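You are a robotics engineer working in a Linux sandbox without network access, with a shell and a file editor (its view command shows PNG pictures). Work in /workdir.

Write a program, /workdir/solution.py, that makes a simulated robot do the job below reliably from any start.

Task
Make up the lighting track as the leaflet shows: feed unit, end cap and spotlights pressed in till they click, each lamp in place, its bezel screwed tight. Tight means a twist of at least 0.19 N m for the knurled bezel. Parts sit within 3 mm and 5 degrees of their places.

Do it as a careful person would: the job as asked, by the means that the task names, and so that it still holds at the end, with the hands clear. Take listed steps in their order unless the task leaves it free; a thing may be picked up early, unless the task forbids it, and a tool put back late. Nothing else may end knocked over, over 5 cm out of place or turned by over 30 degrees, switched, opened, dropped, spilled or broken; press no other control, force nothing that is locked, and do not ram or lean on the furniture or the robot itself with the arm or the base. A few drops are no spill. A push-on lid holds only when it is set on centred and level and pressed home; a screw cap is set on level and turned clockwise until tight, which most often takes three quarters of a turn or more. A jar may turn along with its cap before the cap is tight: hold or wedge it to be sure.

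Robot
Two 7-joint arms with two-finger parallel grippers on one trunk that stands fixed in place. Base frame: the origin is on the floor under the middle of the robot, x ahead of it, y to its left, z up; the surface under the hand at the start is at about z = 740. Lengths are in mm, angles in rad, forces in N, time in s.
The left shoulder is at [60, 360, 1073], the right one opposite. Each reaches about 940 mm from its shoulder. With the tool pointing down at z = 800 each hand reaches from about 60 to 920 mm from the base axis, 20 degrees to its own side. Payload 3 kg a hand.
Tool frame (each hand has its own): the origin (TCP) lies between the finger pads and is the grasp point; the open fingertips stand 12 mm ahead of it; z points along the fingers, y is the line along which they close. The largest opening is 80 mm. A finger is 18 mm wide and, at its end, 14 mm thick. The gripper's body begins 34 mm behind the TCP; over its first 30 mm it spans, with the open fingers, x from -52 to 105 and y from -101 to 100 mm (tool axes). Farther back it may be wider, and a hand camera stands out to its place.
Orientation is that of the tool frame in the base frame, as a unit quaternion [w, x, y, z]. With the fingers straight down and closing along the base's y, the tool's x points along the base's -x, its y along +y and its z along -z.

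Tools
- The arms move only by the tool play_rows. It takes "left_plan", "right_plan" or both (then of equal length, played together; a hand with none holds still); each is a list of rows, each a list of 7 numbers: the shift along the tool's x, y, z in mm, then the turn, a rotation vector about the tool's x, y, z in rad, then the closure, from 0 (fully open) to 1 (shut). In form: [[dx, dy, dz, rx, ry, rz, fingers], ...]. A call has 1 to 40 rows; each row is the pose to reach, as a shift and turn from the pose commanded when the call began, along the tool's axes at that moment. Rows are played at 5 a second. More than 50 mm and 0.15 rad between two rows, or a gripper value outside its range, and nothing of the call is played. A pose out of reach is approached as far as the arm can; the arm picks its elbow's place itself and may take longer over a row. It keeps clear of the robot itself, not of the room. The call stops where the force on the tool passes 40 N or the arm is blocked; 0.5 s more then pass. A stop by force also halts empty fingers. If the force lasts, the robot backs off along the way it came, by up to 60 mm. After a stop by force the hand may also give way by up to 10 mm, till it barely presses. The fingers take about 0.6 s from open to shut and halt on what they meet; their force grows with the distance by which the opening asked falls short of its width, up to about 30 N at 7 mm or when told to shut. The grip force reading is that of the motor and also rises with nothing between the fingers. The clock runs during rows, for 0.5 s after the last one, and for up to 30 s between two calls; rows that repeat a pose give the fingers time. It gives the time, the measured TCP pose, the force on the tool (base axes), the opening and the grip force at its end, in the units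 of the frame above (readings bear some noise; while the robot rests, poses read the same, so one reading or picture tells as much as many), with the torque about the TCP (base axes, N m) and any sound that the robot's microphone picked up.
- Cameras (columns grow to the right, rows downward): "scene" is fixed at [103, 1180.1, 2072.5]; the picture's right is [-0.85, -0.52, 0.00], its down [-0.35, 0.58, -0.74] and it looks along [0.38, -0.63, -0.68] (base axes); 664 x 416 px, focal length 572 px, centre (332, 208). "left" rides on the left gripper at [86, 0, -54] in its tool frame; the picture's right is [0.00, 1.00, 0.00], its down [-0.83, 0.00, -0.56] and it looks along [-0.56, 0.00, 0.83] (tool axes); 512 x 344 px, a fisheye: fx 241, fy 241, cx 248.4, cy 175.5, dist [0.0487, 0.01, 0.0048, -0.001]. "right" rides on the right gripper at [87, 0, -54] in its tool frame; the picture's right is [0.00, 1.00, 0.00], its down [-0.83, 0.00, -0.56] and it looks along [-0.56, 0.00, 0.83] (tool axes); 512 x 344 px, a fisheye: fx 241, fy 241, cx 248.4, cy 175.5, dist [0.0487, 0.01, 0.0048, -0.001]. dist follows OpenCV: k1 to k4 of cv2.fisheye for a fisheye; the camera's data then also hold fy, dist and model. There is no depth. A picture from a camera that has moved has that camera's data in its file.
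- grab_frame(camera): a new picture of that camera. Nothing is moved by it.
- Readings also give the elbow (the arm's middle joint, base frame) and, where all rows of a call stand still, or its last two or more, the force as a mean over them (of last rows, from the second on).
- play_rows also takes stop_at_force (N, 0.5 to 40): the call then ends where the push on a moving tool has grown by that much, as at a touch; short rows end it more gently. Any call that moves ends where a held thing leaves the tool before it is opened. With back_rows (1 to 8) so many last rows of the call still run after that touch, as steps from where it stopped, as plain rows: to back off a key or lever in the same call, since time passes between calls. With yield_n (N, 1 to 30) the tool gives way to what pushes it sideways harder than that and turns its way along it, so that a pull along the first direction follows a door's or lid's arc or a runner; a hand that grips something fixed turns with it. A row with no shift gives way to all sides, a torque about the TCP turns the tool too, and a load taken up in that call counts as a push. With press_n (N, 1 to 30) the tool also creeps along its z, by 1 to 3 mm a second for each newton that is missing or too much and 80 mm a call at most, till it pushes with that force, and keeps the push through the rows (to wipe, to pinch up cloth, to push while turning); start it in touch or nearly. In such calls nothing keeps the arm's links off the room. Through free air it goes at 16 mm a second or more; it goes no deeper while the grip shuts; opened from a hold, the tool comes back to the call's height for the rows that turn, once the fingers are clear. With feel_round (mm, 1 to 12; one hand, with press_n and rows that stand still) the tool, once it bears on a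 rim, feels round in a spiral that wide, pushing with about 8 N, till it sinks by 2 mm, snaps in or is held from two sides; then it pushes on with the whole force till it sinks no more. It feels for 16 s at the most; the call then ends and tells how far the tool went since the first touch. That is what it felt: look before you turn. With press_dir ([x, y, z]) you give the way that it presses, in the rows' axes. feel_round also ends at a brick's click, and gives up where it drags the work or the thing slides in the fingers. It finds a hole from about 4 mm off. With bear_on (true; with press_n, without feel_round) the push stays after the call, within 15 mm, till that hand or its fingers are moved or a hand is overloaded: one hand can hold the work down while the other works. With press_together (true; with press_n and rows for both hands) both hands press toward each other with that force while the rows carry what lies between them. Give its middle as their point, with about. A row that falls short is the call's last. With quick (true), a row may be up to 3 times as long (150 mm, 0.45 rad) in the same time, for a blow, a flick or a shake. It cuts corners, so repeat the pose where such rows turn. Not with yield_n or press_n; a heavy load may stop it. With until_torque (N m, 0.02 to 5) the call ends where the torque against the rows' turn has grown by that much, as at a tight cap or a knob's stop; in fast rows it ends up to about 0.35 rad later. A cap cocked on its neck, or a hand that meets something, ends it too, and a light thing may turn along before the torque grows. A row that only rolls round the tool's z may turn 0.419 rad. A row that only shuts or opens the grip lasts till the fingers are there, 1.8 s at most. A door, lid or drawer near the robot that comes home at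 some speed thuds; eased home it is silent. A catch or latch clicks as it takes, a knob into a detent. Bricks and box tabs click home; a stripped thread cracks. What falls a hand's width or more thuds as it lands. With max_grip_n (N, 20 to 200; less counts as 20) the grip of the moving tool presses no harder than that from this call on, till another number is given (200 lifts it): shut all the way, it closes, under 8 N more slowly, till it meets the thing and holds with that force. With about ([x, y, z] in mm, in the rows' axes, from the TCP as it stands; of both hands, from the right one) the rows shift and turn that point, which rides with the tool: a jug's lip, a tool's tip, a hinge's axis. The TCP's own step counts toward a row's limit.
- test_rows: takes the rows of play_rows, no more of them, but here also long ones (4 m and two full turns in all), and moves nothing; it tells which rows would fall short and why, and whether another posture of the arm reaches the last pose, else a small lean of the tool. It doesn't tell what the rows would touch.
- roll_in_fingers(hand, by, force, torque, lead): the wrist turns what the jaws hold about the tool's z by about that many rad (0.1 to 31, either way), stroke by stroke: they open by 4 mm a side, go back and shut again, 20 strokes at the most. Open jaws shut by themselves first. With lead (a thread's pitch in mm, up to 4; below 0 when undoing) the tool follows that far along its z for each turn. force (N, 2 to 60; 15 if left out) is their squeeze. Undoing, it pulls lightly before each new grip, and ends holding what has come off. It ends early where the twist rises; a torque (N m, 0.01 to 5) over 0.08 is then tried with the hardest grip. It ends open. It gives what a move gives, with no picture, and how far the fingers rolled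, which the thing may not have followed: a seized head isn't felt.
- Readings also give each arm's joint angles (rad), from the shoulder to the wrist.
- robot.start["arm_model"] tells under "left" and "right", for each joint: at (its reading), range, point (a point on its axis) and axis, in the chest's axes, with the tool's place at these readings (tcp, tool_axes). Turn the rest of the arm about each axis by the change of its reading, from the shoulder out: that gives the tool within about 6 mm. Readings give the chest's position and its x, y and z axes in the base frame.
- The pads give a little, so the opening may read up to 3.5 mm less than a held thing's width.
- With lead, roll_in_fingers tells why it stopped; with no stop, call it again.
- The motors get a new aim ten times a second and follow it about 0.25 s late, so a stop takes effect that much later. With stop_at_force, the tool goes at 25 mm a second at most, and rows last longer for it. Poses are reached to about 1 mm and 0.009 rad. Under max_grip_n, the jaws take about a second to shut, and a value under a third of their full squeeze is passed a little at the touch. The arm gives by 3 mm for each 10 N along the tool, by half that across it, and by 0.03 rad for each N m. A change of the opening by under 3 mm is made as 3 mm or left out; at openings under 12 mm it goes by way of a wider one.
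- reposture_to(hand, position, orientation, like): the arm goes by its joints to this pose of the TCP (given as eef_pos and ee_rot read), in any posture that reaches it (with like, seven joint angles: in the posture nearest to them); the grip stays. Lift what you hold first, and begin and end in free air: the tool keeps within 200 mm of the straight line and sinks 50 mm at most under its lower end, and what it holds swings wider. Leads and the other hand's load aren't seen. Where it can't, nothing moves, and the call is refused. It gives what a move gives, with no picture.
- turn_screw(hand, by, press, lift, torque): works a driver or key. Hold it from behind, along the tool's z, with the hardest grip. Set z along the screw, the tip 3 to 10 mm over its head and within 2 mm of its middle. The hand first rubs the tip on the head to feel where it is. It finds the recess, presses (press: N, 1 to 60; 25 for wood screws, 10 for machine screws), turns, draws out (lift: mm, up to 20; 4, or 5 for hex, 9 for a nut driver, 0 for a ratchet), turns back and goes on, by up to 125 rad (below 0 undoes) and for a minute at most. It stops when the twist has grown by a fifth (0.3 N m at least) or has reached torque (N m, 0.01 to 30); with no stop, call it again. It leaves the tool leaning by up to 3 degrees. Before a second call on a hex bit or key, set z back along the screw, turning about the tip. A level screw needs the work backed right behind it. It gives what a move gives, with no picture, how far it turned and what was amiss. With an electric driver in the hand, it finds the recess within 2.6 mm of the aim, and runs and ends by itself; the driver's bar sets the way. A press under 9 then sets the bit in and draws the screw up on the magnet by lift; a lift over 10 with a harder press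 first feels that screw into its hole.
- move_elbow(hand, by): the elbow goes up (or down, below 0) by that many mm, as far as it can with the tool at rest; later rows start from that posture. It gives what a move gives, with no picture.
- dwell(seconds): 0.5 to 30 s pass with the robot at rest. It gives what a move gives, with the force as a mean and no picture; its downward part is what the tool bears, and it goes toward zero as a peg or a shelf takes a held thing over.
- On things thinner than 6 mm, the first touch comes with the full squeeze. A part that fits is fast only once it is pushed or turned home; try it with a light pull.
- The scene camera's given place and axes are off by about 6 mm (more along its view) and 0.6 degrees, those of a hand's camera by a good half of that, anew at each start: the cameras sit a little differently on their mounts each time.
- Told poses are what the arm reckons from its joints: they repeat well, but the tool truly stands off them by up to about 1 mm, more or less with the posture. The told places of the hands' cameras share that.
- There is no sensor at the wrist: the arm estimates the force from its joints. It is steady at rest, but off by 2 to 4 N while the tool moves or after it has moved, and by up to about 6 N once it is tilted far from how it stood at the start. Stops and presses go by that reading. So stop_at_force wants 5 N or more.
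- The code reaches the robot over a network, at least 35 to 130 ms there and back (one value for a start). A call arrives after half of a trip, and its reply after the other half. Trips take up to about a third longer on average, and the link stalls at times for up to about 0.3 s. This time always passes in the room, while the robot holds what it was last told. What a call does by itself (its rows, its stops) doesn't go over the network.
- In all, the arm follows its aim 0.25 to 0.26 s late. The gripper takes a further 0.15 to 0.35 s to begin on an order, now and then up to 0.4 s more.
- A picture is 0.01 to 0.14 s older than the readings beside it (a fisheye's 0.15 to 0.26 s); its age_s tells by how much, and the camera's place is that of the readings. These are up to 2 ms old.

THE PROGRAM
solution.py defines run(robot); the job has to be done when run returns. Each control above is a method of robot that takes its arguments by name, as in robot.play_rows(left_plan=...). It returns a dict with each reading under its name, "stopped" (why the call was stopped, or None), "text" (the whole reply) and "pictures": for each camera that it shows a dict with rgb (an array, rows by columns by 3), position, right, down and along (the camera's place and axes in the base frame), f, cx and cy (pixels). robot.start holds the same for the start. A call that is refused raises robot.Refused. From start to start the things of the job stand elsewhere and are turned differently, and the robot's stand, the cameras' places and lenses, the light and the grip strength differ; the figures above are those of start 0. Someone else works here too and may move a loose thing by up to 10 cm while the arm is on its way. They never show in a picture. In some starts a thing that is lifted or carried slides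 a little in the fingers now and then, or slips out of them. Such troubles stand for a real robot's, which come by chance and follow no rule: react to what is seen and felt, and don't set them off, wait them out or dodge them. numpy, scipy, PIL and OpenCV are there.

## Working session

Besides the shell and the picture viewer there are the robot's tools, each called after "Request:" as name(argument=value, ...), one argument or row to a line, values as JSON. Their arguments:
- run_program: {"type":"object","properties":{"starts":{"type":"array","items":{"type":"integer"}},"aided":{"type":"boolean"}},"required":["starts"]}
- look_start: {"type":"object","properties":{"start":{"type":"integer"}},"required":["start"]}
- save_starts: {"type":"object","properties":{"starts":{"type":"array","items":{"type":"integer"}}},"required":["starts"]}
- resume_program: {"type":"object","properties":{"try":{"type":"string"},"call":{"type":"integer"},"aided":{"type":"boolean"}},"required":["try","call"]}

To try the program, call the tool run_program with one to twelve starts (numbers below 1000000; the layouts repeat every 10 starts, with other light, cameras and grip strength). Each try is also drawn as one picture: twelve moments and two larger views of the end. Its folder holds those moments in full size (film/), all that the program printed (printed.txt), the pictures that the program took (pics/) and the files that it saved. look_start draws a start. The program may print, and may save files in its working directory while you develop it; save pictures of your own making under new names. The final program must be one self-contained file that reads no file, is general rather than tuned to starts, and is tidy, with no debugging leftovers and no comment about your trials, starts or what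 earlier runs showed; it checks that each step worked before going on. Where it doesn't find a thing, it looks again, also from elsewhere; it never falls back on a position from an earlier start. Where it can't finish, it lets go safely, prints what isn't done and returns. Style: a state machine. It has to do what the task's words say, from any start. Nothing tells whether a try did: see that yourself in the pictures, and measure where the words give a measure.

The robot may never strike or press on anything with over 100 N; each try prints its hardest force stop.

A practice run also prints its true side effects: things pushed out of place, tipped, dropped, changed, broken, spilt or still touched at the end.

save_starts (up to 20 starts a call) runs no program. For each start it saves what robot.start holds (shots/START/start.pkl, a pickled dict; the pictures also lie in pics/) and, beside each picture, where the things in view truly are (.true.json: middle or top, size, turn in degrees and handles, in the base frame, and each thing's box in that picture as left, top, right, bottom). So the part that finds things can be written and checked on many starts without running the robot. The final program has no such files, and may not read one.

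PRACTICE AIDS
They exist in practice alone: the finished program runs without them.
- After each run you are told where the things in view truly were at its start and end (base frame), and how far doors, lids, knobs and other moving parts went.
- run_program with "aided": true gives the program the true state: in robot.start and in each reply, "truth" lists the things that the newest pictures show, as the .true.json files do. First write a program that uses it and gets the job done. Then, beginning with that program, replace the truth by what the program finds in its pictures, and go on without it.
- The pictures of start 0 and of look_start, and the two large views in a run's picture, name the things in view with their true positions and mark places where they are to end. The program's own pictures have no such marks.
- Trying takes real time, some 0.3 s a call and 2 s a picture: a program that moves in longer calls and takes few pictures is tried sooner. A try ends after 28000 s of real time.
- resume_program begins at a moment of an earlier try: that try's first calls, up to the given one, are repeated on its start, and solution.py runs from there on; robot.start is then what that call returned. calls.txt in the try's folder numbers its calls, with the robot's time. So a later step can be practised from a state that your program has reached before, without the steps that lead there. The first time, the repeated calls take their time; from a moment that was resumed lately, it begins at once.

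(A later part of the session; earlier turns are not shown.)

```bash
cd /workdir; cat src/30_vision.py
```

```text
# ---------------------------------------------------------------------------- vision

ALIKE = {"white": ("white", "grey"), "grey": ("white", "grey", "black"), "black": ("black", "grey", "white", "gold", "wood")}
LENS_FIELD = 1.08                   # rad from its axis within which the fisheye gives a picture


def ramp(value, off, on):
    return np.clip((value - off) / (on - off), 0, 1)


def best_of(fits):
    """Of some (pose, score, ...) the one with the highest score."""
    return max(fits, key=lambda fit: fit[1], default=(None, 0.0))


def told_camera(picture):
    axes = np.array([picture["right"], picture["down"], picture["along"]], float).T
    return frame(picture["position"], Rotation.from_matrix(axes).as_matrix())


class View:
    """One picture of a hand camera, with the arm that took it."""

    def __init__(self, picture, arm):
        self.arm, self.tool, self.opening = arm, arm.pose, arm.opening
        self.told = told_camera(picture)
        self.focal = np.array([picture["f"], picture["fy"]])
        self.middle = np.array([picture["cx"], picture["cy"]])
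        self.bend = np.r_[np.asarray(picture["dist"], float)[::-1], 1.0]
        self.rgb = cv2.GaussianBlur(picture["rgb"].astype(np.float32), (0, 0), 0.6)
        self.size = np.array(self.rgb.shape[1::-1])
        grey = self.rgb.mean(2, keepdims=True)
        self.contrast = grey + 2 * cv2.GaussianBlur(self.rgb - grey, (0, 0), 0.8)
        self.colours = None

    # -- geometry

    @property
    def camera(self):
        return self.told @ self.arm.mount_error

    @property
    def eye(self):
        return self.camera[:3, 3]

    def project(self, points, camera=None):
        q = apply(inv(self.camera if camera is None else camera), points)
        radius = np.hypot(q[..., 0], q[..., 1]) + 1e-9
        angle = np.minimum(np.arctan2(radius, q[..., 2]), 1.5)
        return self.middle + self.focal * q[..., :2] * (angle * np.polyval(self.bend, angle ** 2) / radius)[..., None]

    def rays(self, pixels):
        q = (pixels - self.middle) / self.focal
        radius = norm(q, axis=1) + 1e-9
        table = np.linspace(0, 1.5, 300)
        angle = np.interp(radius, table * np.polyval(self.bend, table ** 2), table)
        return np.c_[q * (np.sin(angle) / radius)[:, None], np.cos(angle)] @ self.camera[:3, :3].T

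    def on_plane(self, pixels, z):
        rays = self.rays(pixels)
        return self.eye + rays * ((z - self.eye[2]) / np.minimum(rays[:, 2], -1e-3))[:, None]

    def covers(self, pixels, border=4):
        inside = ((pixels >= border) & (pixels < self.size - 1 - border)).all(-1)
        return inside & (norm((pixels - self.middle) / self.focal, axis=-1) < LENS_FIELD)

    def hand_depth(self, rays):
        return cast(PALM.solids[:1] + fingers(self.opening).solids, self.tool, self.eye, rays, 2.5)

    def shows(self, points, others=()):
        """Which points are in the picture and not behind the hand or other things."""
        rays = points - self.eye
        seen = self.covers(self.project(points)) & (self.hand_depth(rays) > 1)
        for thing in others:
            seen &= cast(thing.shape.solids, thing.pose, self.eye, rays, -0.3) > 0.995
        return seen

    def sample(self, image, pixels):
        """The image's values at the nearest pixels; 0 outside the picture."""
        at = np.clip(np.round(pixels).astype(int), 0, self.size - 1)
        return np.where(self.covers(pixels, 0), image[at[..., 1], at[..., 0]], 0)

    # -- colours

    def colour(self, name):
        """How well each pixel has a colour, from -1 to 1, judged against the table's wood."""
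        if self.colours is None:
            self.colours = self.sort_colours()
        return 2 * self.colours[name] - 1

    def sort_colours(self):
        pixels = grid(np.arange(0, self.size[0], 5), np.arange(0, self.size[1], 5))
        on_table = self.on_plane(pixels, TABLE)
        pixels = pixels[self.shows(on_table) & in_workspace(on_table, 70)]
        logs = np.log(cv2.GaussianBlur(self.rgb, (0, 0), 0.7) + 8)
        wood = logs[pixels[:, 1], pixels[:, 0]] if len(pixels) > 20 else logs[::5, ::5].reshape(-1, 3)
        warmth = wood[:, 0] - wood[:, 2]
        likely = (warmth > 0.22) & (warmth < 0.7)
        logs = logs - np.median(wood[likely] if likely.sum() > 20 else wood, 0)
        light, red, blue = logs.mean(2), logs[..., 0] - logs[..., 1], logs[..., 2] - logs[..., 1]
        tint = red + 0.25 * blue
        plain = ramp(np.abs(red + 0.5 * blue), 0.2, 0.12)
        neutral = ramp(blue, 0.07, 0.14) * plain
        return {"green": ramp(tint, -0.2, -0.4),
                "pink": ramp(tint, 0.12, 0.26) * ramp(blue, 0.0, 0.12),
                "orange": ramp(tint, 0.07, 0.14) * ramp(blue, -0.05, -0.2),
                "gold": ramp(blue, -0.1, -0.24) * ramp(np.abs(tint), 0.14, 0.08),
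                "white": neutral * ramp(light, -0.75, -0.4),
                "grey": neutral * ramp(light, -1.2, -0.9) * ramp(light, 0.35, 0.15),
                "black": np.maximum(neutral * ramp(light, -0.35, -0.55),
                                    ramp(light, -0.8, -1.1) * ramp(blue, -0.2, -0.05) * plain),
                "metal": ramp(blue, 0.04, 0.11) * plain,
                "wood": ramp(np.abs(blue), 0.16, 0.1) * ramp(np.abs(red), 0.14, 0.08) * ramp(light, -0.7, -0.5)}

    # -- edges

    def edges_of(self, shape, T, others):
        """The model's edge points that can be seen, with their pixels and the normals there."""
        edges = shape.edges(apply(inv(T), self.eye))
        points = apply(T, edges[:, :3])
        seen = self.shows(points, others) & (cast(shape.solids, T, self.eye, points - self.eye, -0.3) > 1)
        pixels = self.project(points[seen])
        along = self.project(apply(T, edges[seen, :3] + 0.5 * edges[seen, 3:])) - pixels
        along /= norm(along, axis=1, keepdims=True) + 1e-9
        return edges[seen, :3], pixels, along[:, ::-1] * [-1, 1]

    def nearest_edges(self, pixels, normals, reach):
        """The offset along each normal to the likeliest edge within reach, and its strength."""
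        steps = np.arange(-reach - 1, reach + 1.01, 0.5)
        spots = pixels[:, None] + steps[:, None] * normals[:, None]
        along = (normals[:, ::-1] * [-1, 1])[:, None]
        profile = np.mean([cv2.remap(self.contrast, (spots + k * along).astype(np.float32), None, cv2.INTER_CUBIC)
                           for k in (-1.5, 0, 1.5)], 0)
        slope = np.sqrt(((profile[:, 2:] - profile[:, :-2]) ** 2).mean(2))
        before, at, after = slope[:, :-2], slope[:, 1:-1], slope[:, 2:]
        offset = steps[2:-2] + 0.25 * (before - after) / np.minimum(before - 2 * at + after, -1e-9)
        strength = at * ((at >= before) & (at > after)) / (profile[:, 2:-2].mean(2) + 25)
        best = (np.minimum(strength, 0.2) * np.exp(-(steps[2:-2] / reach) ** 2)).argmax(1)
        rows = np.arange(len(pixels))
        return np.clip(offset[rows, best], -reach - 1, reach + 1), strength[rows, best]


def in_workspace(points, inset=0.0):
    low, high = np.array(WORKSPACE).T
    return ((points[..., :2] > low + inset) & (points[..., :2] < high - inset)).all(-1)


def nudged(T, pivot, axes, step):
    """T after a shift and a turn about a pivot, both given along some axes."""
    R = turn(*(axes @ step[3:6]))
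    return frame(pivot + axes @ step[:3] - R @ pivot, R) @ T


def fit_edges(views, shape, T, slack, others=(), reaches=(5, 3, 2, 2), axes=np.eye(3), pivot=None):
    """Lay a model's edges on those in the pictures.

    slack holds how far the pose may be off, as three shifts and three turns along axes.  Six
    more numbers also let the camera move on its mount.  Returns the pose, the share of its
    edges that the pictures bear out, and the camera's move.
    """
    slack = np.r_[slack, np.zeros(12 - len(slack))]
    free = np.nonzero(slack)[0]
    pivot = apply(T, shape.centre) if pivot is None else pivot
    step, support = np.zeros(12), 0.0

    def project(view, points, step):
        return view.project(apply(nudged(T, pivot, axes, step), points),
                            view.camera @ frame(step[6:9], turn(*step[9:])))

    for reach in reaches:
        slopes, gaps, strengths = [], [], []
        for view in views:
            points, _, normals = view.edges_of(shape, nudged(T, pivot, axes, step), others)
            if len(points):
                pixels = project(view, points, step)
                gap, strength = view.nearest_edges(pixels, normals, reach)
                slopes.append(np.stack([((project(view, points, step + 0.01 * slack * (np.arange(12) == k)) - pixels)
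                                         * normals).sum(1) / 0.01 for k in free], 1))
                gaps.append(gap)
                strengths.append(strength)
        if sum(map(len, gaps)) < 12:
            return T, 0.0, np.eye(4)
        slopes, gaps, strengths = np.vstack(slopes), np.concatenate(gaps), np.concatenate(strengths)
        change = np.zeros(len(free))
        for scale in np.array([1.0, 0.5, 0.3, 0.2, 0.2]) * reach:
            weight = ramp(strengths, 0.015, 0.1) / (1 + ((gaps - slopes @ change) / scale) ** 2)
            change = np.linalg.solve(slopes.T * weight @ slopes + np.eye(len(free)),
                                     slopes.T @ (weight * gaps) - step[free] / slack[free])
        step[free] += change * slack[free]
        support = np.mean(ramp(strengths, 0.015, 0.05) * ramp(np.abs(gaps - slopes @ change), 1.6, 0.8))
    return nudged(T, pivot, axes, step), support, frame(step[6:9], turn(*step[9:]))


def sweep(views, colour, inside, outside, places):
    """Of places (x, y, yaw) on the table, the pose where points inside have a colour and those outside don't."""
    scores = np.zeros(len(places))
    cos, sin = np.cos(places[:, 2:]), np.sin(places[:, 2:])
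    for view in views:
        pixels = grid(np.arange(view.size[1]), np.arange(view.size[0]))[:, ::-1]
        free = np.isinf(view.hand_depth(view.rays(pixels))).reshape(view.size[::-1])
        image = cv2.GaussianBlur(view.colour(colour) * free, (0, 0), 1.2)
        for points, sign in ((inside, 1), (outside, -1)):
            for x, y, z in points:
                at = np.c_[places[:, :1] + cos * x - sin * y, places[:, 1:2] + sin * x + cos * y, TABLE + z + 0 * cos]
                scores += sign * view.sample(image, view.project(at)) / len(points)
    x, y, yaw = places[scores.argmax()]
    return (x, y, yaw), scores.max() / 2 / len(views)


def around(place, span, step, swing, turn_step):
    shifts = np.arange(-span, span + 1e-6, step)
    return np.array(place) + grid(shifts, shifts, np.arange(-swing, swing + 1e-6, turn_step))


def on_table(place):
    return frame((place[0], place[1], TABLE), turn(z=place[2]))


def find_track(view):
    """The track's pose and the share of its edges that fit."""
    spots = grid(*[np.arange(a, b, 8.0) for a, b in WORKSPACE], [TABLE + TRACK_TOP])
    spots = spots[view.sample(cv2.blur(view.colour("white"), (7, 7)), view.project(spots)) > -0.3]
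    yaws = np.arange(0, np.pi, 0.07)
    places = np.c_[np.repeat(spots[:, :2], len(yaws), 0), np.tile(yaws, len(spots))]
    if not len(places):
        return None, 0.0
    inside = grid(np.linspace(-190, 190, 9), [-13, 13], [TRACK_TOP])
    outside = np.vstack([grid(np.linspace(-170, 170, 5), [-60, 60], [TRACK_TOP]), grid([-222, 222], [-8, 8], [TRACK_TOP])])
    place, _ = sweep([view], "white", inside, outside, places)
    fits = [fit_edges([view], TRACK, on_table(place) @ frame((along, across, 0), turn(z=flip)),
                      (15, 15, 3, 0, 0, 0.1), reaches=(6, 4, 3, 2))[:2]
            for flip in (0, np.pi) for along in (-10, 0, 10) for across in (-9, 0, 9)]
    return best_of(fits)


def find_leaflet(views):
    """The pose of the leaning sheet and how well it shows."""
    inside = grid(np.linspace(-198, 198, 7), [0], [10, 60, 150]) @ SHEET_LEAN.T
    outside = np.vstack([grid(np.linspace(-198, 198, 7), [-16], [0]), grid([-228, 228], [0], [10, 100, 150]) @ SHEET_LEAN.T])
    places = grid(np.arange(700, 1200, 14), np.arange(-400, 700, 16), np.arange(-0.8, 0.81, 0.08) - np.pi / 2)
    place, _ = sweep(views, "white", inside, outside, places)
    place, score = sweep(views, "white", inside, outside, around(place, 24, 3, 0.1, 0.02))
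    return on_table(place) @ frame(R=SHEET_LEAN), score


class Search:
    """Looks for one part in one picture.  Colour that other things explain counts only by doubt."""

    def __init__(self, view, part, others, doubt=0.0):
        self.view, self.shape, self.others, self.patch = view, part.shape, others, (None,)
        pixels = grid(np.arange(0, view.size[1], 2), np.arange(0, view.size[0], 2))[:, ::-1] + 0.5
        rays = view.rays(pixels)
        depth = np.where(view.covers(pixels, 0), view.hand_depth(rays), 0)
        alike = ~in_workspace(view.on_plane(pixels, TABLE))
        for thing in others:
            offset = thing.centre() - view.eye
            near = (rays @ offset) ** 2 > offset @ offset - (thing.shape.radius + 3) ** 2
            hit = cast(thing.shape.solids, thing.pose, view.eye, rays[near], 2.0)
            depth[near] = np.minimum(depth[near], hit)
            if thing.colour in ALIKE.get(part.colour, (part.colour,)):
                alike[near] |= np.isfinite(hit)

        def full_size(image):
            return image.reshape(-(-view.size[1] // 2), -1).repeat(2, 0).repeat(2, 1)[:view.size[1], :view.size[0]]

        self.depth = full_size(depth)
        self.unexplained, self.fitting = (np.minimum(view.colour(part.colour), np.where(full_size(alike), most, 1))
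                                          for most in (0.0, doubt))

    def seeds(self, z, count):
        """The points at height z where a patch of the part's colour is seen with the table around it."""
        view, step, radius = self.view, 4.0, self.shape.radius
        axes = [np.arange(a - 120, b + 120, step) for a, b in WORKSPACE]
        points = grid(*axes, [z])
        pixels = view.project(points)

        def spread(image, width):
            plan = view.sample(np.maximum(image, 0), pixels).reshape(len(axes[0]), -1).astype(np.float32)
            return cv2.GaussianBlur(plan, (0, 0), width / step).ravel()

        image = self.unexplained * (self.depth > 100)
        amount = ((spread(image, 0.4 * radius) - spread(image, 1.2 * radius)) * in_workspace(points)
                  * ramp(spread(view.colour("wood"), 1.2 * radius), 0.05, 0.25))
        found = []
        while len(found) < count and amount.max() > 0.1:
            found.append(points[amount.argmax()])
            amount[norm(points - found[-1], axis=1) < 1.2 * radius] = 0
        return found

    def match(self, T, travel):
        """Slide the part's outline over the picture by up to travel.

        Returns scores of up to 1 for a square of pixels, the first of these and their spacing.
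        """
        view, shape = self.view, self.shape
        centre = apply(T, shape.centre)
        middle, distance = view.project(centre), norm(centre - view.eye)
        nothing = np.zeros((1, 1)), middle, 1
        if not view.covers(middle, -30) or distance < shape.radius + 15:
            return nothing
        scale = view.focal[0] / distance
        stride = max(1, int(shape.radius * scale / 20))
        half, play = int(1.25 * shape.radius * scale / stride) + 4, int(np.ceil(travel * scale / stride))
        key = (*np.round(middle), stride, half, play)
        if self.patch[0] != key:
            steps = np.arange(-half - play, half + play + 1) * stride
            pixels = (np.round(middle) + grid(steps, steps)).reshape(len(steps), -1, 2)
            clear = view.sample(self.depth, pixels) > distance - 0.5 * shape.radius
            images = [(view.sample(image, pixels) * clear).astype(np.float32)
                      for image in (self.fitting, view.colour("metal"), self.unexplained)]
            self.patch = key, images, view.rays(pixels[play:len(steps) - play, play:len(steps) - play].reshape(-1, 2))
        _, images, rays = self.patch
        depths = [cast(solids, T, view.eye, rays).reshape(2 * half + 1, -1)
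                  for solids in (shape.solids[:shape.coloured], shape.solids[shape.coloured:])]
        whole = np.isfinite(np.minimum(*depths)).astype(np.uint8)
        coloured = whole * (depths[0] <= depths[1])
        grey = (whole - coloured) * (T[2, 2] < 0.9)         # that of an upright part may be in a slot
        if not (coloured + grey).any():
            return nothing
        rim = cv2.dilate(whole, np.ones((3, 3), np.uint8), iterations=max(2, int(5 * scale / stride))) - whole
        area = (coloured + grey).sum()
        scores = sum(cv2.matchTemplate(image, template.astype(np.float32), cv2.TM_CCORR) / 2
                     for image, template in zip(images, (coloured / area, grey / area, rim / -float(rim.sum()))))
        return scores, middle - play * stride, stride

    def slide(self, T, travel):
        """The pose after the best level shift of up to travel, and its score."""
        scores, first, stride = self.match(T, travel)
        pixel = first + stride * np.array(np.unravel_index(scores.argmax(), scores.shape))
        centre = apply(T, self.shape.centre)
        return shifted(T, self.view.on_plane(pixel[None], centre[2])[0] - centre), float(scores.max())

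    def judge(self, T, travel=12.0):
        """Refine a guess at a resting part; the pose and a score of up to 1."""
        T, _ = self.slide(T, travel)
        slack = (6, 6, 0, 0, 0, 0 if self.shape.round and abs(T[2, 2]) > 0.9 else 0.15)
        T, support, _ = fit_edges([self.view], self.shape, T, slack, self.others, reaches=(4, 3, 2, 2))
        return T, 0.6 * self.slide(T, 0)[1] + 0.4 * support

    def best(self, rests):
        """The best (pose, score) over all seeds and over rests, which are poses above x = y = 0."""
        guesses = []
        heights = np.array([apply(rest, self.shape.centre)[2] for rest in rests])
        for seed in self.seeds(np.median(heights), 4):
            for rest, height in zip(rests, heights):
                place = self.view.on_plane(self.view.project(seed)[None], height)[0]
                guesses.append(self.slide(shifted(rest, place - apply(rest, self.shape.centre)), 0.7 * self.shape.radius))
        guesses.sort(key=lambda guess: -guess[1])
        fits = [self.judge(T, 8) for T, score in guesses[:8] if score > max(0.15, guesses[0][1] - 0.15)]
        return best_of(fits)


def upright_rests(shape):
    """The poses in which a part is supplied."""
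    height = {FEED: BLOCK_TOP, BODY: BLOCK_TOP, CAP: 15.0}.get(shape, 0.0)
    yaws = [0.0] if shape.round else np.arange(0, 2 * np.pi if shape is CAP else np.pi, np.pi / 12)
    return [frame((0, 0, TABLE + height), turn(z=yaw)) for yaw in yaws]




def orientations(shape):
    """Rotations that cover all the ways in which a part can lie."""
    rotations = []
    for tilt in np.linspace(0, np.pi, 11):
        for way in np.linspace(0, 2 * np.pi, 1 + int(20 * np.sin(tilt)), endpoint=False):
            rotations += [turn(z=way) @ turn(x=tilt) @ turn(z=spin) for spin in np.arange(0, 2 * np.pi / shape.spins, np.pi / 6)]
    return rotations


class Sighting:
    """Finds how a part lies, whichever way that is, from pictures that were taken from several sides."""

    def __init__(self, views, part, others):
        self.views, self.shape, self.others = views, part.shape, others
        self.searches = [Search(view, part, others, 0.6) for view in views]

    def blob(self, near):
        """The point round a place where all pictures show a patch of the part's colour."""
        span = np.arange(-60, 61, 4.0)
        points = grid(near[0] + span, near[1] + span, np.arange(TABLE + 12, TABLE + 165, 4.0))
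        amounts = []
        for search in self.searches:
            view = search.view
            width = 0.3 * self.shape.radius * view.focal[0] / norm(near - view.eye)
            image = np.maximum(search.unexplained * (search.depth > 100), 0).astype(np.float32)
            amounts.append(view.sample(cv2.GaussianBlur(image, (0, 0), width), view.project(points)))
        return points[(np.mean(np.sqrt(amounts), 0) - norm(points[:, :2] - near[:2], axis=1) / 400).argmax()]

    def place(self, rotations, centre, travel):
        """For each rotation the (pose, score) of the best place round a centre, best first."""
        span = np.linspace(-travel, travel, 19 if travel > 10 else 11)
        points = centre + grid(span, span, span)
        pixels = [view.project(points) for view in self.views]
        results = []
        for R in rotations:
            T = frame(centre - R @ self.shape.centre, R)
            total = -0.02 * np.maximum(0, TABLE - lowest(self.shape, T) + centre[2] - points[:, 2])
            for search, at in zip(self.searches, pixels):
                scores, first, stride = search.match(T, 1.5 * travel)
                index = np.clip(np.round((at - first) / stride).astype(int), 0, len(scores) - 1)
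                total += scores[index[:, 0], index[:, 1]] / len(pixels)
            results.append((shifted(T, points[total.argmax()] - centre), total.max()))
        return sorted(results, key=lambda result: -result[1])

    def refine(self, T):
        """The pose after fitting outline and edges, and a score of up to 1."""
        shape = self.shape
        for step in (0.16, 0.08):
            turns = grid([-step, 0, step], [-step, 0, step], [0] if shape.round else [-step, 0, step])
            T = self.place([T[:3, :3] @ turn(*each) for each in turns], apply(T, shape.centre), 7)[0][0]
        slack = (4, 4, 4, 0.1, 0.1, 0 if shape.round else 0.1)
        T, support, _ = fit_edges(self.views, shape, T, slack, self.others, (4, 3, 2, 2), T[:3, :3])
        outline = np.mean([search.slide(T, 0)[1] for search in self.searches])
        return T, 0.6 * outline + 0.4 * support - 0.1 * ramp(self.overlap(T), 3, 12)

    def overlap(self, T):
        """How deep the part, but for its tongue, would be in other things."""
        skin = apply(T, self.shape.skin[self.shape.skin[:, 2] >= 0])
        return -min(thing.shape.distance(thing.pose, skin).min() for thing in self.others)

    def best(self, near, likely=()):
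        """The best (pose, score) round a place; likely poses are tried in any case."""
        shape, guesses = self.shape, []
        for T, _ in self.place(orientations(shape), self.blob(near), 0.65 * shape.radius)[:200]:
            if len(guesses) < 10 and all(turn_between(shape, T, other) > 0.5 for other in guesses) and self.overlap(T) < 12:
                guesses.append(T)
        fits = [self.refine(T) for T in guesses + [T for T in likely if norm(T[:2, 3] - near[:2]) < 100]]
        if fits:
            T = best_of(fits)[0]
            fits += [self.refine(nudged(T, apply(T, shape.centre), T[:3, :3], np.r_[0, 0, 0, np.pi * axis])) for axis in np.eye(3)]
        return best_of(fits)
```

```bash
cd /workdir; cat src/40_motion.py src/50_planning.py
```

```text
# ---------------------------------------------------------------------------- the arms

FULL_OPENING = 80.0
WRIST_BACK, WRIST_ASIDE, WRIST_RADIUS = 207.0, 88.0, 70.0     # the wrist joint, seen from the TCP
LONGEST_REACH = 713.0                                         # from the shoulder to the wrist
TOUCH = 6.0


class Setback(Exception):
    """A step that did not work."""


def attitude(yaw, lean=(0.0, 0.0)):
    """The tool's axes when it is turned about the vertical and then leant about the base's x and y."""
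    return turn(*lean) @ turn(z=yaw) @ DOWN


def tilt_of(T):
    return np.arccos(np.clip(-T[..., 2, 2], -1, 1))


class Arm:
    def __init__(self, robot, side):
        self.robot, self.side, self.reading = robot, side, robot.start
        model = robot.start["arm_model"][side]
        self.shoulder = np.add(robot.start["chest position"], model["point"][0])
        self.roll_range = np.sort(np.sign(model["axis"][-1][2]) * np.array(model["range"][-1]))
        self.lens = inv(self.pose) @ told_camera(robot.start["pictures"][side])
        self.mount_error = np.eye(4)
        self.closure = 0.0
        self.parked = False
        self.home = frame((400, 1.45 * self.shoulder[1], 1060), DOWN)
        self.sounds = []

    # -- readings

    def read(self, name):
        return self.reading[f"{self.side}_{name}"]

    @property
    def pose(self):
        return frame(self.read("eef_pos"), Rotation.from_quat(np.roll(self.read("ee_rot"), -1)).as_matrix())

    @property
    def opening(self):
        return self.read("gripper_width")

    def look(self):
        return View(self.robot.grab_frame(camera=self.side)["pictures"][self.side], self)

    # -- what the arm can do; these take one tool pose or a stack of them

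    def wrist(self, T):
        """Where the wrist joint is."""
        along = T[..., :3, 2]
        flange = T[..., :3, 3] - WRIST_BACK * along
        out = flange - self.shoulder
        out = out - along * (out * along).sum(-1, keepdims=True)
        return flange - WRIST_ASIDE * out / norm(out, axis=-1, keepdims=True)

    def bearing(self, T):
        out = T[..., :2, 3] - self.shoulder[:2]
        return np.arctan2(out[..., 1], out[..., 0])

    def roll(self, T):
        """About how far the last joint is turned."""
        yaw = np.arctan2(-T[..., 1, 0] - T[..., 0, 1], T[..., 1, 1] - T[..., 0, 0])
        return wrap(yaw - self.bearing(T) - self.roll_range.mean()) + self.roll_range.mean()

    def strain(self, T):
        """How awkward a pose is; inf where it is out of reach."""
        reach, roll, tilt = norm(self.wrist(T) - self.shoulder, axis=-1), self.roll(T), tilt_of(T)
        possible = ((reach < LONGEST_REACH) & (reach > 250) & (tilt < 1.1)
                    & (roll > self.roll_range[0] + 0.25) & (roll < self.roll_range[1] - 0.25))
        stretch = 0.3 * ramp(LONGEST_REACH - reach, 28, 5) + 0.5 * ramp(LONGEST_REACH - reach, 5, 0)
        return np.where(possible, tilt + tilt ** 2 + 0.1 * np.abs(roll) + stretch, np.inf)

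    def aimed(self, target, distance, roll=0.0, lean=0.0):
        """A tool pose from which the camera looks at a target, leant outward by more if it has to; or None."""
        bearing = self.bearing(frame(target))
        for angle in np.arange(lean, 0.9, 0.1):
            R = turn(z=bearing) @ turn(y=-angle) @ turn(z=roll) @ DOWN
            T = frame(target - R @ apply(self.lens, (0, 0, distance)), R)
            if np.isfinite(self.strain(T)):
                return T
        return None

    def glide(self, A, B, stride=40.0):
        """Poses that ease from A to B without winding the last joint past its stops."""
        ends = []
        for T in (A, B):
            axis = np.cross(-UP, T[:3, 2])[:2]
            ends.append(np.r_[T[:3, 3], self.bearing(T) + self.roll(T), axis * tilt_of(T) / (norm(axis) + 1e-12)])
        change = ends[1] - ends[0]
        count = int(np.ceil(1.5 * max(norm(change[:3]) / stride, (abs(change[3]) + norm(change[4:])) / 0.12, 1e-3)))
        share = np.arange(1, count + 1) / count
        return [frame(p[:3], attitude(p[3], p[4:])) for p in ends[0] + np.outer(share ** 2 * (3 - 2 * share), change)]

    # -- moves

    def command(self, name, **arguments):
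        try:
            self.reading = getattr(self.robot, name)(**arguments)
        except self.robot.Refused as refusal:
            raise Setback(f"the robot refused a move ({refusal})") from refusal
        self.sounds += [line for line in self.reading["text"].splitlines() if line.startswith("heard")]
        return self.reading["stopped"]

    def play(self, poses, **options):
        """One call with a row for each pose; returns why it stopped early, if it did."""
        steps = inv(self.pose) @ np.array(poses)
        rows = [np.r_[step[:3, 3], turn_vector(step[:3, :3]), self.closure].tolist() for step in steps]
        return self.command("play_rows", **{f"{self.side}_plan": rows}, **options)

    def follow(self, poses):
        """Go through free air, in as many calls as it takes."""
        poses = list(poses) + [poses[-1]]
        while poses:
            count = 1
            while count < min(len(poses), 40) and angle_between(self.pose, poses[count]) < 2.0:
                count += 1
            stopped = self.play(poses[:count])
            if stopped:
                raise Setback(f"the {self.side} arm was stopped ({stopped})")
            poses = poses[count:]

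    def move(self, T, stride=40.0):
        self.follow(self.glide(self.pose, T, stride))

    def settle(self, T, point=(0.0, 0.0, 0.0)):
        """Go to a pose, and work off by how much a point of the tool frame is left beside its place."""
        for _ in range(3):
            self.move(T, 15.0)
            if norm((apply(self.pose, point) - apply(T, point))[:2]) < 0.6:
                break

    def lower(self, T, force=TOUCH, stride=2.0):
        """Go slowly to a pose below, stopping at a touch that is felt twice; how much too high it ends."""
        for _ in range(4):
            start = self.pose
            count = int(np.clip(np.ceil(norm(T[:3, 3] - start[:3, 3]) / stride), 1, 38))
            step = turn_vector(start[:3, :3].T @ T[:3, :3])
            poses = [frame(start[:3, 3] + share * (T[:3, 3] - start[:3, 3]), start[:3, :3] @ turn(*share * step))
                     for share in np.arange(1, count + 1) / count]
            if not self.play(poses + poses[-1:], stop_at_force=force) or start[2, 3] - self.pose[2, 3] < 1.5:
                break
        return self.pose[2, 3] - T[2, 3]

    def push(self, by, force):
        """Go up by that much, or down if below 0, till the push has grown by force; True if it has."""
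        count = int(abs(by) / 1.5) + 1
        return bool(self.play([lifted(self.pose, by * k / count) for k in range(1, count + 1)], stop_at_force=force))

    def set_opening(self, opening, move=True):
        self.closure = float(np.clip(1 - opening / FULL_OPENING, 0, 1))
        if move:
            self.play([self.pose] * 3)
# ---------------------------------------------------------------------------- planning

HOVER = 70.0                        # height over a grasp from which the hand looks at the part
PLAY = 16.0                         # how much wider than a part the fingers open
RELAY_COST = 1.5                    # of a stop on the table
ACROSS, LENGTHWISE = (0.0, np.pi), (-np.pi / 2, np.pi / 2)

# How parts are taken: the ways that the hand may face, the width between the pads, the stretch
# (sideways, height) that the pads can bear on, the best point for the TCP, and a cost.
HOLDS = {FEED: [(ACROSS, 35.4, (-15, 15), (3, 27), (0, 0, 18), 0.0),
                (np.arange(6) * np.pi / 3, 17.5, (0, 0), (30, 42), (0, 0, 44), 0.2),    # the flats of the gland's nut
                (LENGTHWISE, 73.4, (-15, 15), (3, 27), (0, 0, 18), 0.5),
                (LENGTHWISE, 17.5, (0, 0), (30, 46), (0, 0, 44), 0.9)],
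         BODY: [(np.arange(48) * np.pi / 24, 52.0, (0, 0), (63, 90), (0, 0, 81), 0.0)],
         CAP: [(ACROSS, 35.4, (-14, 14), (1, 12), (4, 0, 14), 0.0), (LENGTHWISE, 30.6, (-16, 16), (1, 12), (4, 0, 14), 0.0)],
         LAMP: [((0.0,), 38.0, (0, 0), (0, 31), (0, 0, 26), 0.0)],
         BEZEL: [((0.0,), 56.0, (0, 0), (0, 28), (0, 0, 18), 0.0)]}
# The axes that may point up when a part is set down on the table.
RESTS = {FEED: [(0, 0, 1), (0, 1, 0), (0, -1, 0)], BODY: [(0, 1, 0), (0, -1, 0)],
         CAP: [(0, 0, 1), (0, 1, 0), (0, -1, 0), (-1, 0, 0), (0, 0, -1)],
         LAMP: [(0, 0, 1), (1, 0, 0), (0, 0, -1)], BEZEL: [(0, 0, 1), (1, 0, 0), (0, 0, -1)]}


@lru_cache(maxsize=None)
def grips(shape):
    """All tool poses on a part, in its own frame, with their widths and costs."""
    tools, widths, costs = [], [], []
    for ways, width, sides, heights, point, cost in HOLDS[shape]:
        face = grid(np.arange(sides[0], sides[1] + 1, 2), [0], np.arange(heights[0], heights[1] + 1) - point[2])
        step = 4.0 if shape is BODY else 2.5
        poses, extras = [], []
        for shift in grid(np.arange(-5, 6) * step, [0], np.arange(-13, 5) * step):
            for pitch in np.arange(-40, 40) * np.pi / 40:
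                R = turn(y=pitch) @ DOWN
                under = (face - shift) @ R
                borne = face[(np.abs(under[:, 0]) < 7.5) & (under[:, 2] > -5) & (under[:, 2] < FINGERTIP - 1.5)]
                if len(borne) and np.ptp(borne, axis=0).max() >= 4:
                    poses.append(frame(shift, R))
                    extras.append(0.02 * norm(shift) + 0.5 * ramp(np.ptp(borne, axis=0).sum(), 11 + 0.3 * np.ptp(sides), 4))
        for way in ways:
            tools.append(frame(point, turn(z=way)) @ np.array(poses))
            widths.append(np.full(len(poses), width))
            costs.append(cost + np.array(extras))
    return np.concatenate(tools), np.concatenate(widths), np.concatenate(costs)


def upset(up):
    """By how many quarter turns a part is from upright, given the z of its own z."""
    return int(round(np.arccos(np.clip(up, -1, 1)) / (np.pi / 2)))


def resting(shape, R, spot):
    """The pose with these axes at which a shape touches the table, its middle over a spot."""
    T = frame(spot - R @ shape.centre, R)
    return lifted(T, TABLE - lowest(shape, T))


def spread(width):
    return np.minimum(width + PLAY, FULL_OPENING)


def backed_off(tool, by):
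    """A tool pose after a move that is as upward as it can be without brushing what is between the fingers."""
    way = UP - tool[2, 1] * tool[:3, 1]
    return shifted(tool, by * way / norm(way))


@dataclass
class Plan:
    arm: Arm
    grip: np.ndarray                # the tool's pose in the part's frame
    width: float
    goal: np.ndarray                # where the part is let go
    final: bool                     # True for its seat, False for a stop on the table
    cost: float


def over_table(arm, tools, openings):
    """The hand's distance from the table.  That of the fingers counts tenfold, for they may come close."""
    palm = (tools[..., 2, :3] @ PALM.hull.T).min(-1)
    tips = np.minimum(FINGERTIP * tools[..., 2, 2], 0) - 9 * np.abs(tools[..., 2, 0]) - (openings / 2 + 14) * np.abs(tools[..., 2, 1])
    height = tools[..., 2, 3] - TABLE
    return np.min([height + palm, 10 * (height + tips - 0.5), arm.wrist(tools)[..., 2] - WRIST_RADIUS - TABLE], 0)


def hand_gap(arm, tool, opening, things, supports=(), least=2.0):
    """The hand's distance from things and the table, or anything under least.  The fingers may come close to supports."""
    gap, wrist = over_table(arm, tool, opening), arm.wrist(tool)[None]
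    for thing in sorted(things, key=lambda thing: norm(thing.centre() - tool[:3, 3])):
        if gap < least:
            break
        gap = min(gap, gap_between(PALM, tool, thing.shape, thing.pose),
                  gap_between(fingers(round(opening)), tool, thing.shape, thing.pose) * (10 if thing in supports else 1),
                  thing.shape.distance(thing.pose, wrist)[0] - WRIST_RADIUS)
    return gap


class Scene:
    """What is known to stand where."""

    def __init__(self):
        self.track = Thing("track", TRACK, "grey", done=True)
        self.leaflet = Thing("leaflet", SHEET, "white")
        self.block = Thing("block", BLOCK, "wood")
        self.parts = leaflet_parts(self.track)

    def things(self, *but):
        return [thing for thing in [self.track, self.leaflet, self.block] + self.parts
                if thing.pose is not None and thing not in but]

    def with_spotlights(self, *but):
        """The things as they will stand once the spotlights are on the track."""
        bodies = [part for part in self.parts if part.shape is BODY and not part.done]
        return self.things(*but, *bodies) + [replace(body, pose=lifted(body.seat(), 15)) for body in bodies]

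    def free_spots(self, part, count):
        """Bare places on the robot's side of the track, the handiest first."""
        spots = grid(np.arange(500, 700, 20.0), np.arange(-300, 600, 20.0), [TABLE + 15])
        room = np.min([thing.shape.distance(thing.pose, spots) for thing in self.things(part)], 0) - part.shape.radius
        costs = (norm(spots - part.seat()[:3, 3], axis=1) + norm(spots - part.centre(), axis=1)) / 300 + 2 * ramp(room, 90, 40)
        costs[room < 40] = np.inf
        found = []
        while len(found) < count and np.isfinite(costs.min()):
            found.append(spots[costs.argmin()])
            costs[norm(spots - found[-1], axis=1) < 55] = np.inf
        return found

    def path(self, arm, target, load=None, hold=None):
        """Poses from where the hand is to a target: straight if that is clear, else up, across and down."""
        things, start = self.things(load), arm.pose
        stride = 30.0 if load else 42.0

        def clear(tool):
            gaps = [hand_gap(arm, tool, arm.opening if load else FULL_OPENING * (1 - arm.closure), things, least=18)]
            if load:
                gaps += [gap_between(load.shape, tool @ hold, thing.shape, thing.pose) for thing in things]
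                gaps.append(lowest(load.shape, tool @ hold) - TABLE - 25)
            return min(gaps) > 18

        poses = arm.glide(start, target, stride)
        if all(map(clear, [start] + poses)):
            return poses
        for height in np.arange(min(start[2, 3], target[2, 3]) + 10, 1090, 15):
            A, B = (lifted(T, max(0, height - T[2, 3])) for T in (start, target))
            poses = arm.glide(A, B, stride)
            if all(map(clear, [A, B] + poses)):
                return arm.glide(start, A, stride) + poses + arm.glide(B, target, 20.0)
        raise Setback("there is no clear way")


class Planner:
    """Finds how one part is best brought to its seat among some things."""

    def __init__(self, scene, arms, part, things):
        self.scene, self.arms, self.part, self.things = scene, arms, part, things
        self.tools, self.widths, self.costs = grips(part.shape)
        self.poses = np.array(alike_poses(part.shape, part.pose) if part.shape.round else [part.pose])
        self.picks = {arm: self.strains(arm, self.poses, np.arange(len(self.tools))) for arm in arms}
        self.known = {}

    def strains(self, arm, poses, chosen):
        """How awkward some of the grips (rows) are at some poses of the part (columns)."""
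        tools = poses @ self.tools[chosen, None]
        strains = np.full(tools.shape[:2], np.inf)
        usable = tools[..., 2, 2] < -0.45
        tools, openings = tools[usable], (spread(self.widths[chosen, None]) * usable)[usable]
        costs = arm.strain(tools) + 0.01 * arm.strain(lifted(tools, 110))
        for bad in self.part.bad_tools:
            costs += 0.7 * ((norm(tools[:, :3, :3] - bad[:3, :3], axis=(1, 2)) < 0.5) & (norm(tools[:, :3, 3] - bad[:3, 3], axis=1) < 40))
        strains[usable] = np.where(over_table(arm, tools, openings) > 2, costs, np.inf)
        return strains

    def crowding(self, arm, tool, width, supports):
        """The cost of having the open hand at a pose and just above it."""
        key = (arm.side, width, *np.round(tool[:3, 3]), *np.round(50 * tool[:3, :3].ravel()))
            gap = hand_gap(arm, tool, spread(width), self.things, supports)
            if gap > 2:
                gap = min(gap, hand_gap(arm, backed_off(tool, 25), spread(width), self.things, supports))
            self.known[key] = 2 * ramp(gap, 14, 2) ** 2 if gap > 2 else np.inf

    def clearest(self, arm, k, poses, strains, supports, limit):
        """Of some poses of the part the one where grip k costs least, and that cost; (None, inf) if not under limit."""
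        best = None, np.inf
        for index in np.argsort(strains):
            if strains[index] >= limit:
                break
            cost = strains[index] + self.crowding(arm, poses[index] @ self.tools[k], self.widths[k], supports)
            if cost < limit:
                best, limit = (poses[index], cost), cost
        return best

    def fits(self, k):
        """Whether in grip k nothing but the pads touches the part."""
        if k not in self.known:
            self.known[k] = all(gap_between(solid, self.tools[k], self.part.shape, np.eye(4)) > 1.5
                                for solid in (PALM, fingers(round(self.widths[k] + 5))))
        return self.known[k]

    def leg(self, goals, extras, final, limit):
        """The cheapest way, under limit, to bring the part to one of some poses with extra costs; or None."""
        part, goals, best = self.part, np.array(goals), None
        supports = [part.host, part.needs] if final else []
        for arm in self.arms:
            least = self.costs + self.picks[arm].min(1)
            chosen = np.nonzero((least < limit) & ((tilt_of(self.tools) < 0.01) | (not (final and part.shape.round))))[0]
            places = self.strains(arm, goals, chosen) + extras
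            least, budget = least[chosen] + places.min(1), len(self.known) + 1500
            for row in np.argsort(least):
                k = chosen[row]
                if least[row] >= limit - 0.02 or len(self.known) > budget:
                    break
                spare = limit - self.costs[k]
                start, first = self.clearest(arm, k, self.poses, self.picks[arm][k], [self.scene.block], spare - places[row].min())
                goal, second = self.clearest(arm, k, goals, places[row], supports, spare - first if first < np.inf else 0)
                if second < np.inf and self.fits(k):
                    limit = self.costs[k] + first + second
                    best = Plan(arm, inv(part.pose) @ start @ self.tools[k], self.widths[k],
                                goal @ inv(start) @ part.pose, final, limit)
        return best

    def direct(self, limit=np.inf):
        """The best way to the seat in one go; or None."""
        part = self.part
        if part.shape.round:
            return self.leg(alike_poses(part.shape, lifted(part.seat(), 8)), 0.0, True, limit)
        goals = alike_poses(part.shape, part.seat())
        turned = [len(goals) > 1 and part.pose[2, 2] > 0.9 and goal[:3, 0] @ part.pose[:3, 0] < -0.5 for goal in goals]
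        return self.leg(goals, 2.0 * np.array(turned), True, limit)

    def stops(self, most):
        """Poses on the table that are upset by at most so much, each with its cost."""
        part, along = self.part, self.scene.track.pose[:3, :3]
        for up in RESTS[part.shape]:
            level = upset(up[2])
            R = turn(*np.cross(up, UP) * np.pi / 2) if level < 2 else turn(x=np.pi)
            yaws = np.arange(12) * np.pi / 6 if level == 1 or (level and part.shape is CAP) else [0.0]
            for rank, spot in enumerate(self.scene.free_spots(part, 3 if level else 8) if level <= most else []):
                for yaw in yaws:
                    yield resting(part.shape, turn(z=yaw) @ along @ R, spot), level, RELAY_COST + 0.05 * rank

    def relay(self, limit=np.inf, most=None):
        """The best way to a stop on the table from which the part gets on to its seat; or None."""
        part, best = self.part, None
        later = self.scene.with_spotlights(part) if part.shape.round else self.things
        for stop, level, cost in self.stops(upset(part.pose[2, 2]) if most is None else most):
            least = cost + level * (0.8 + RELAY_COST * part.shape.round)
            first = self.leg(alike_poses(part.shape, stop), 0.0, False, limit - least - 0.1)
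            if first:
                onward = Planner(self.scene, self.arms, replace(part, pose=stop, bad_tools=[]), later)
                rest = onward.best(limit - cost - first.cost, level - 1)
                if rest:
                    limit = first.cost + cost + rest.cost
                    best = replace(first, cost=limit)
        return best

    def best(self, limit=np.inf, most=None):
        """The first leg of the part's best way; or None."""
        plan = self.direct(limit)
        limit = plan.cost if plan else limit
        return (self.relay(limit, most) if limit > RELAY_COST else None) or plan


def early_plan(scene, arms, part):
    """A relay for a part that the spotlights will be in the way of; or None."""
    later = Planner(scene, arms, part, scene.with_spotlights(part)).best()
    if later and later.cost < RELAY_COST + 0.9:
        return None
    return Planner(scene, arms, part, scene.things(part)).relay(later.cost - 0.6 if later else np.inf)
```

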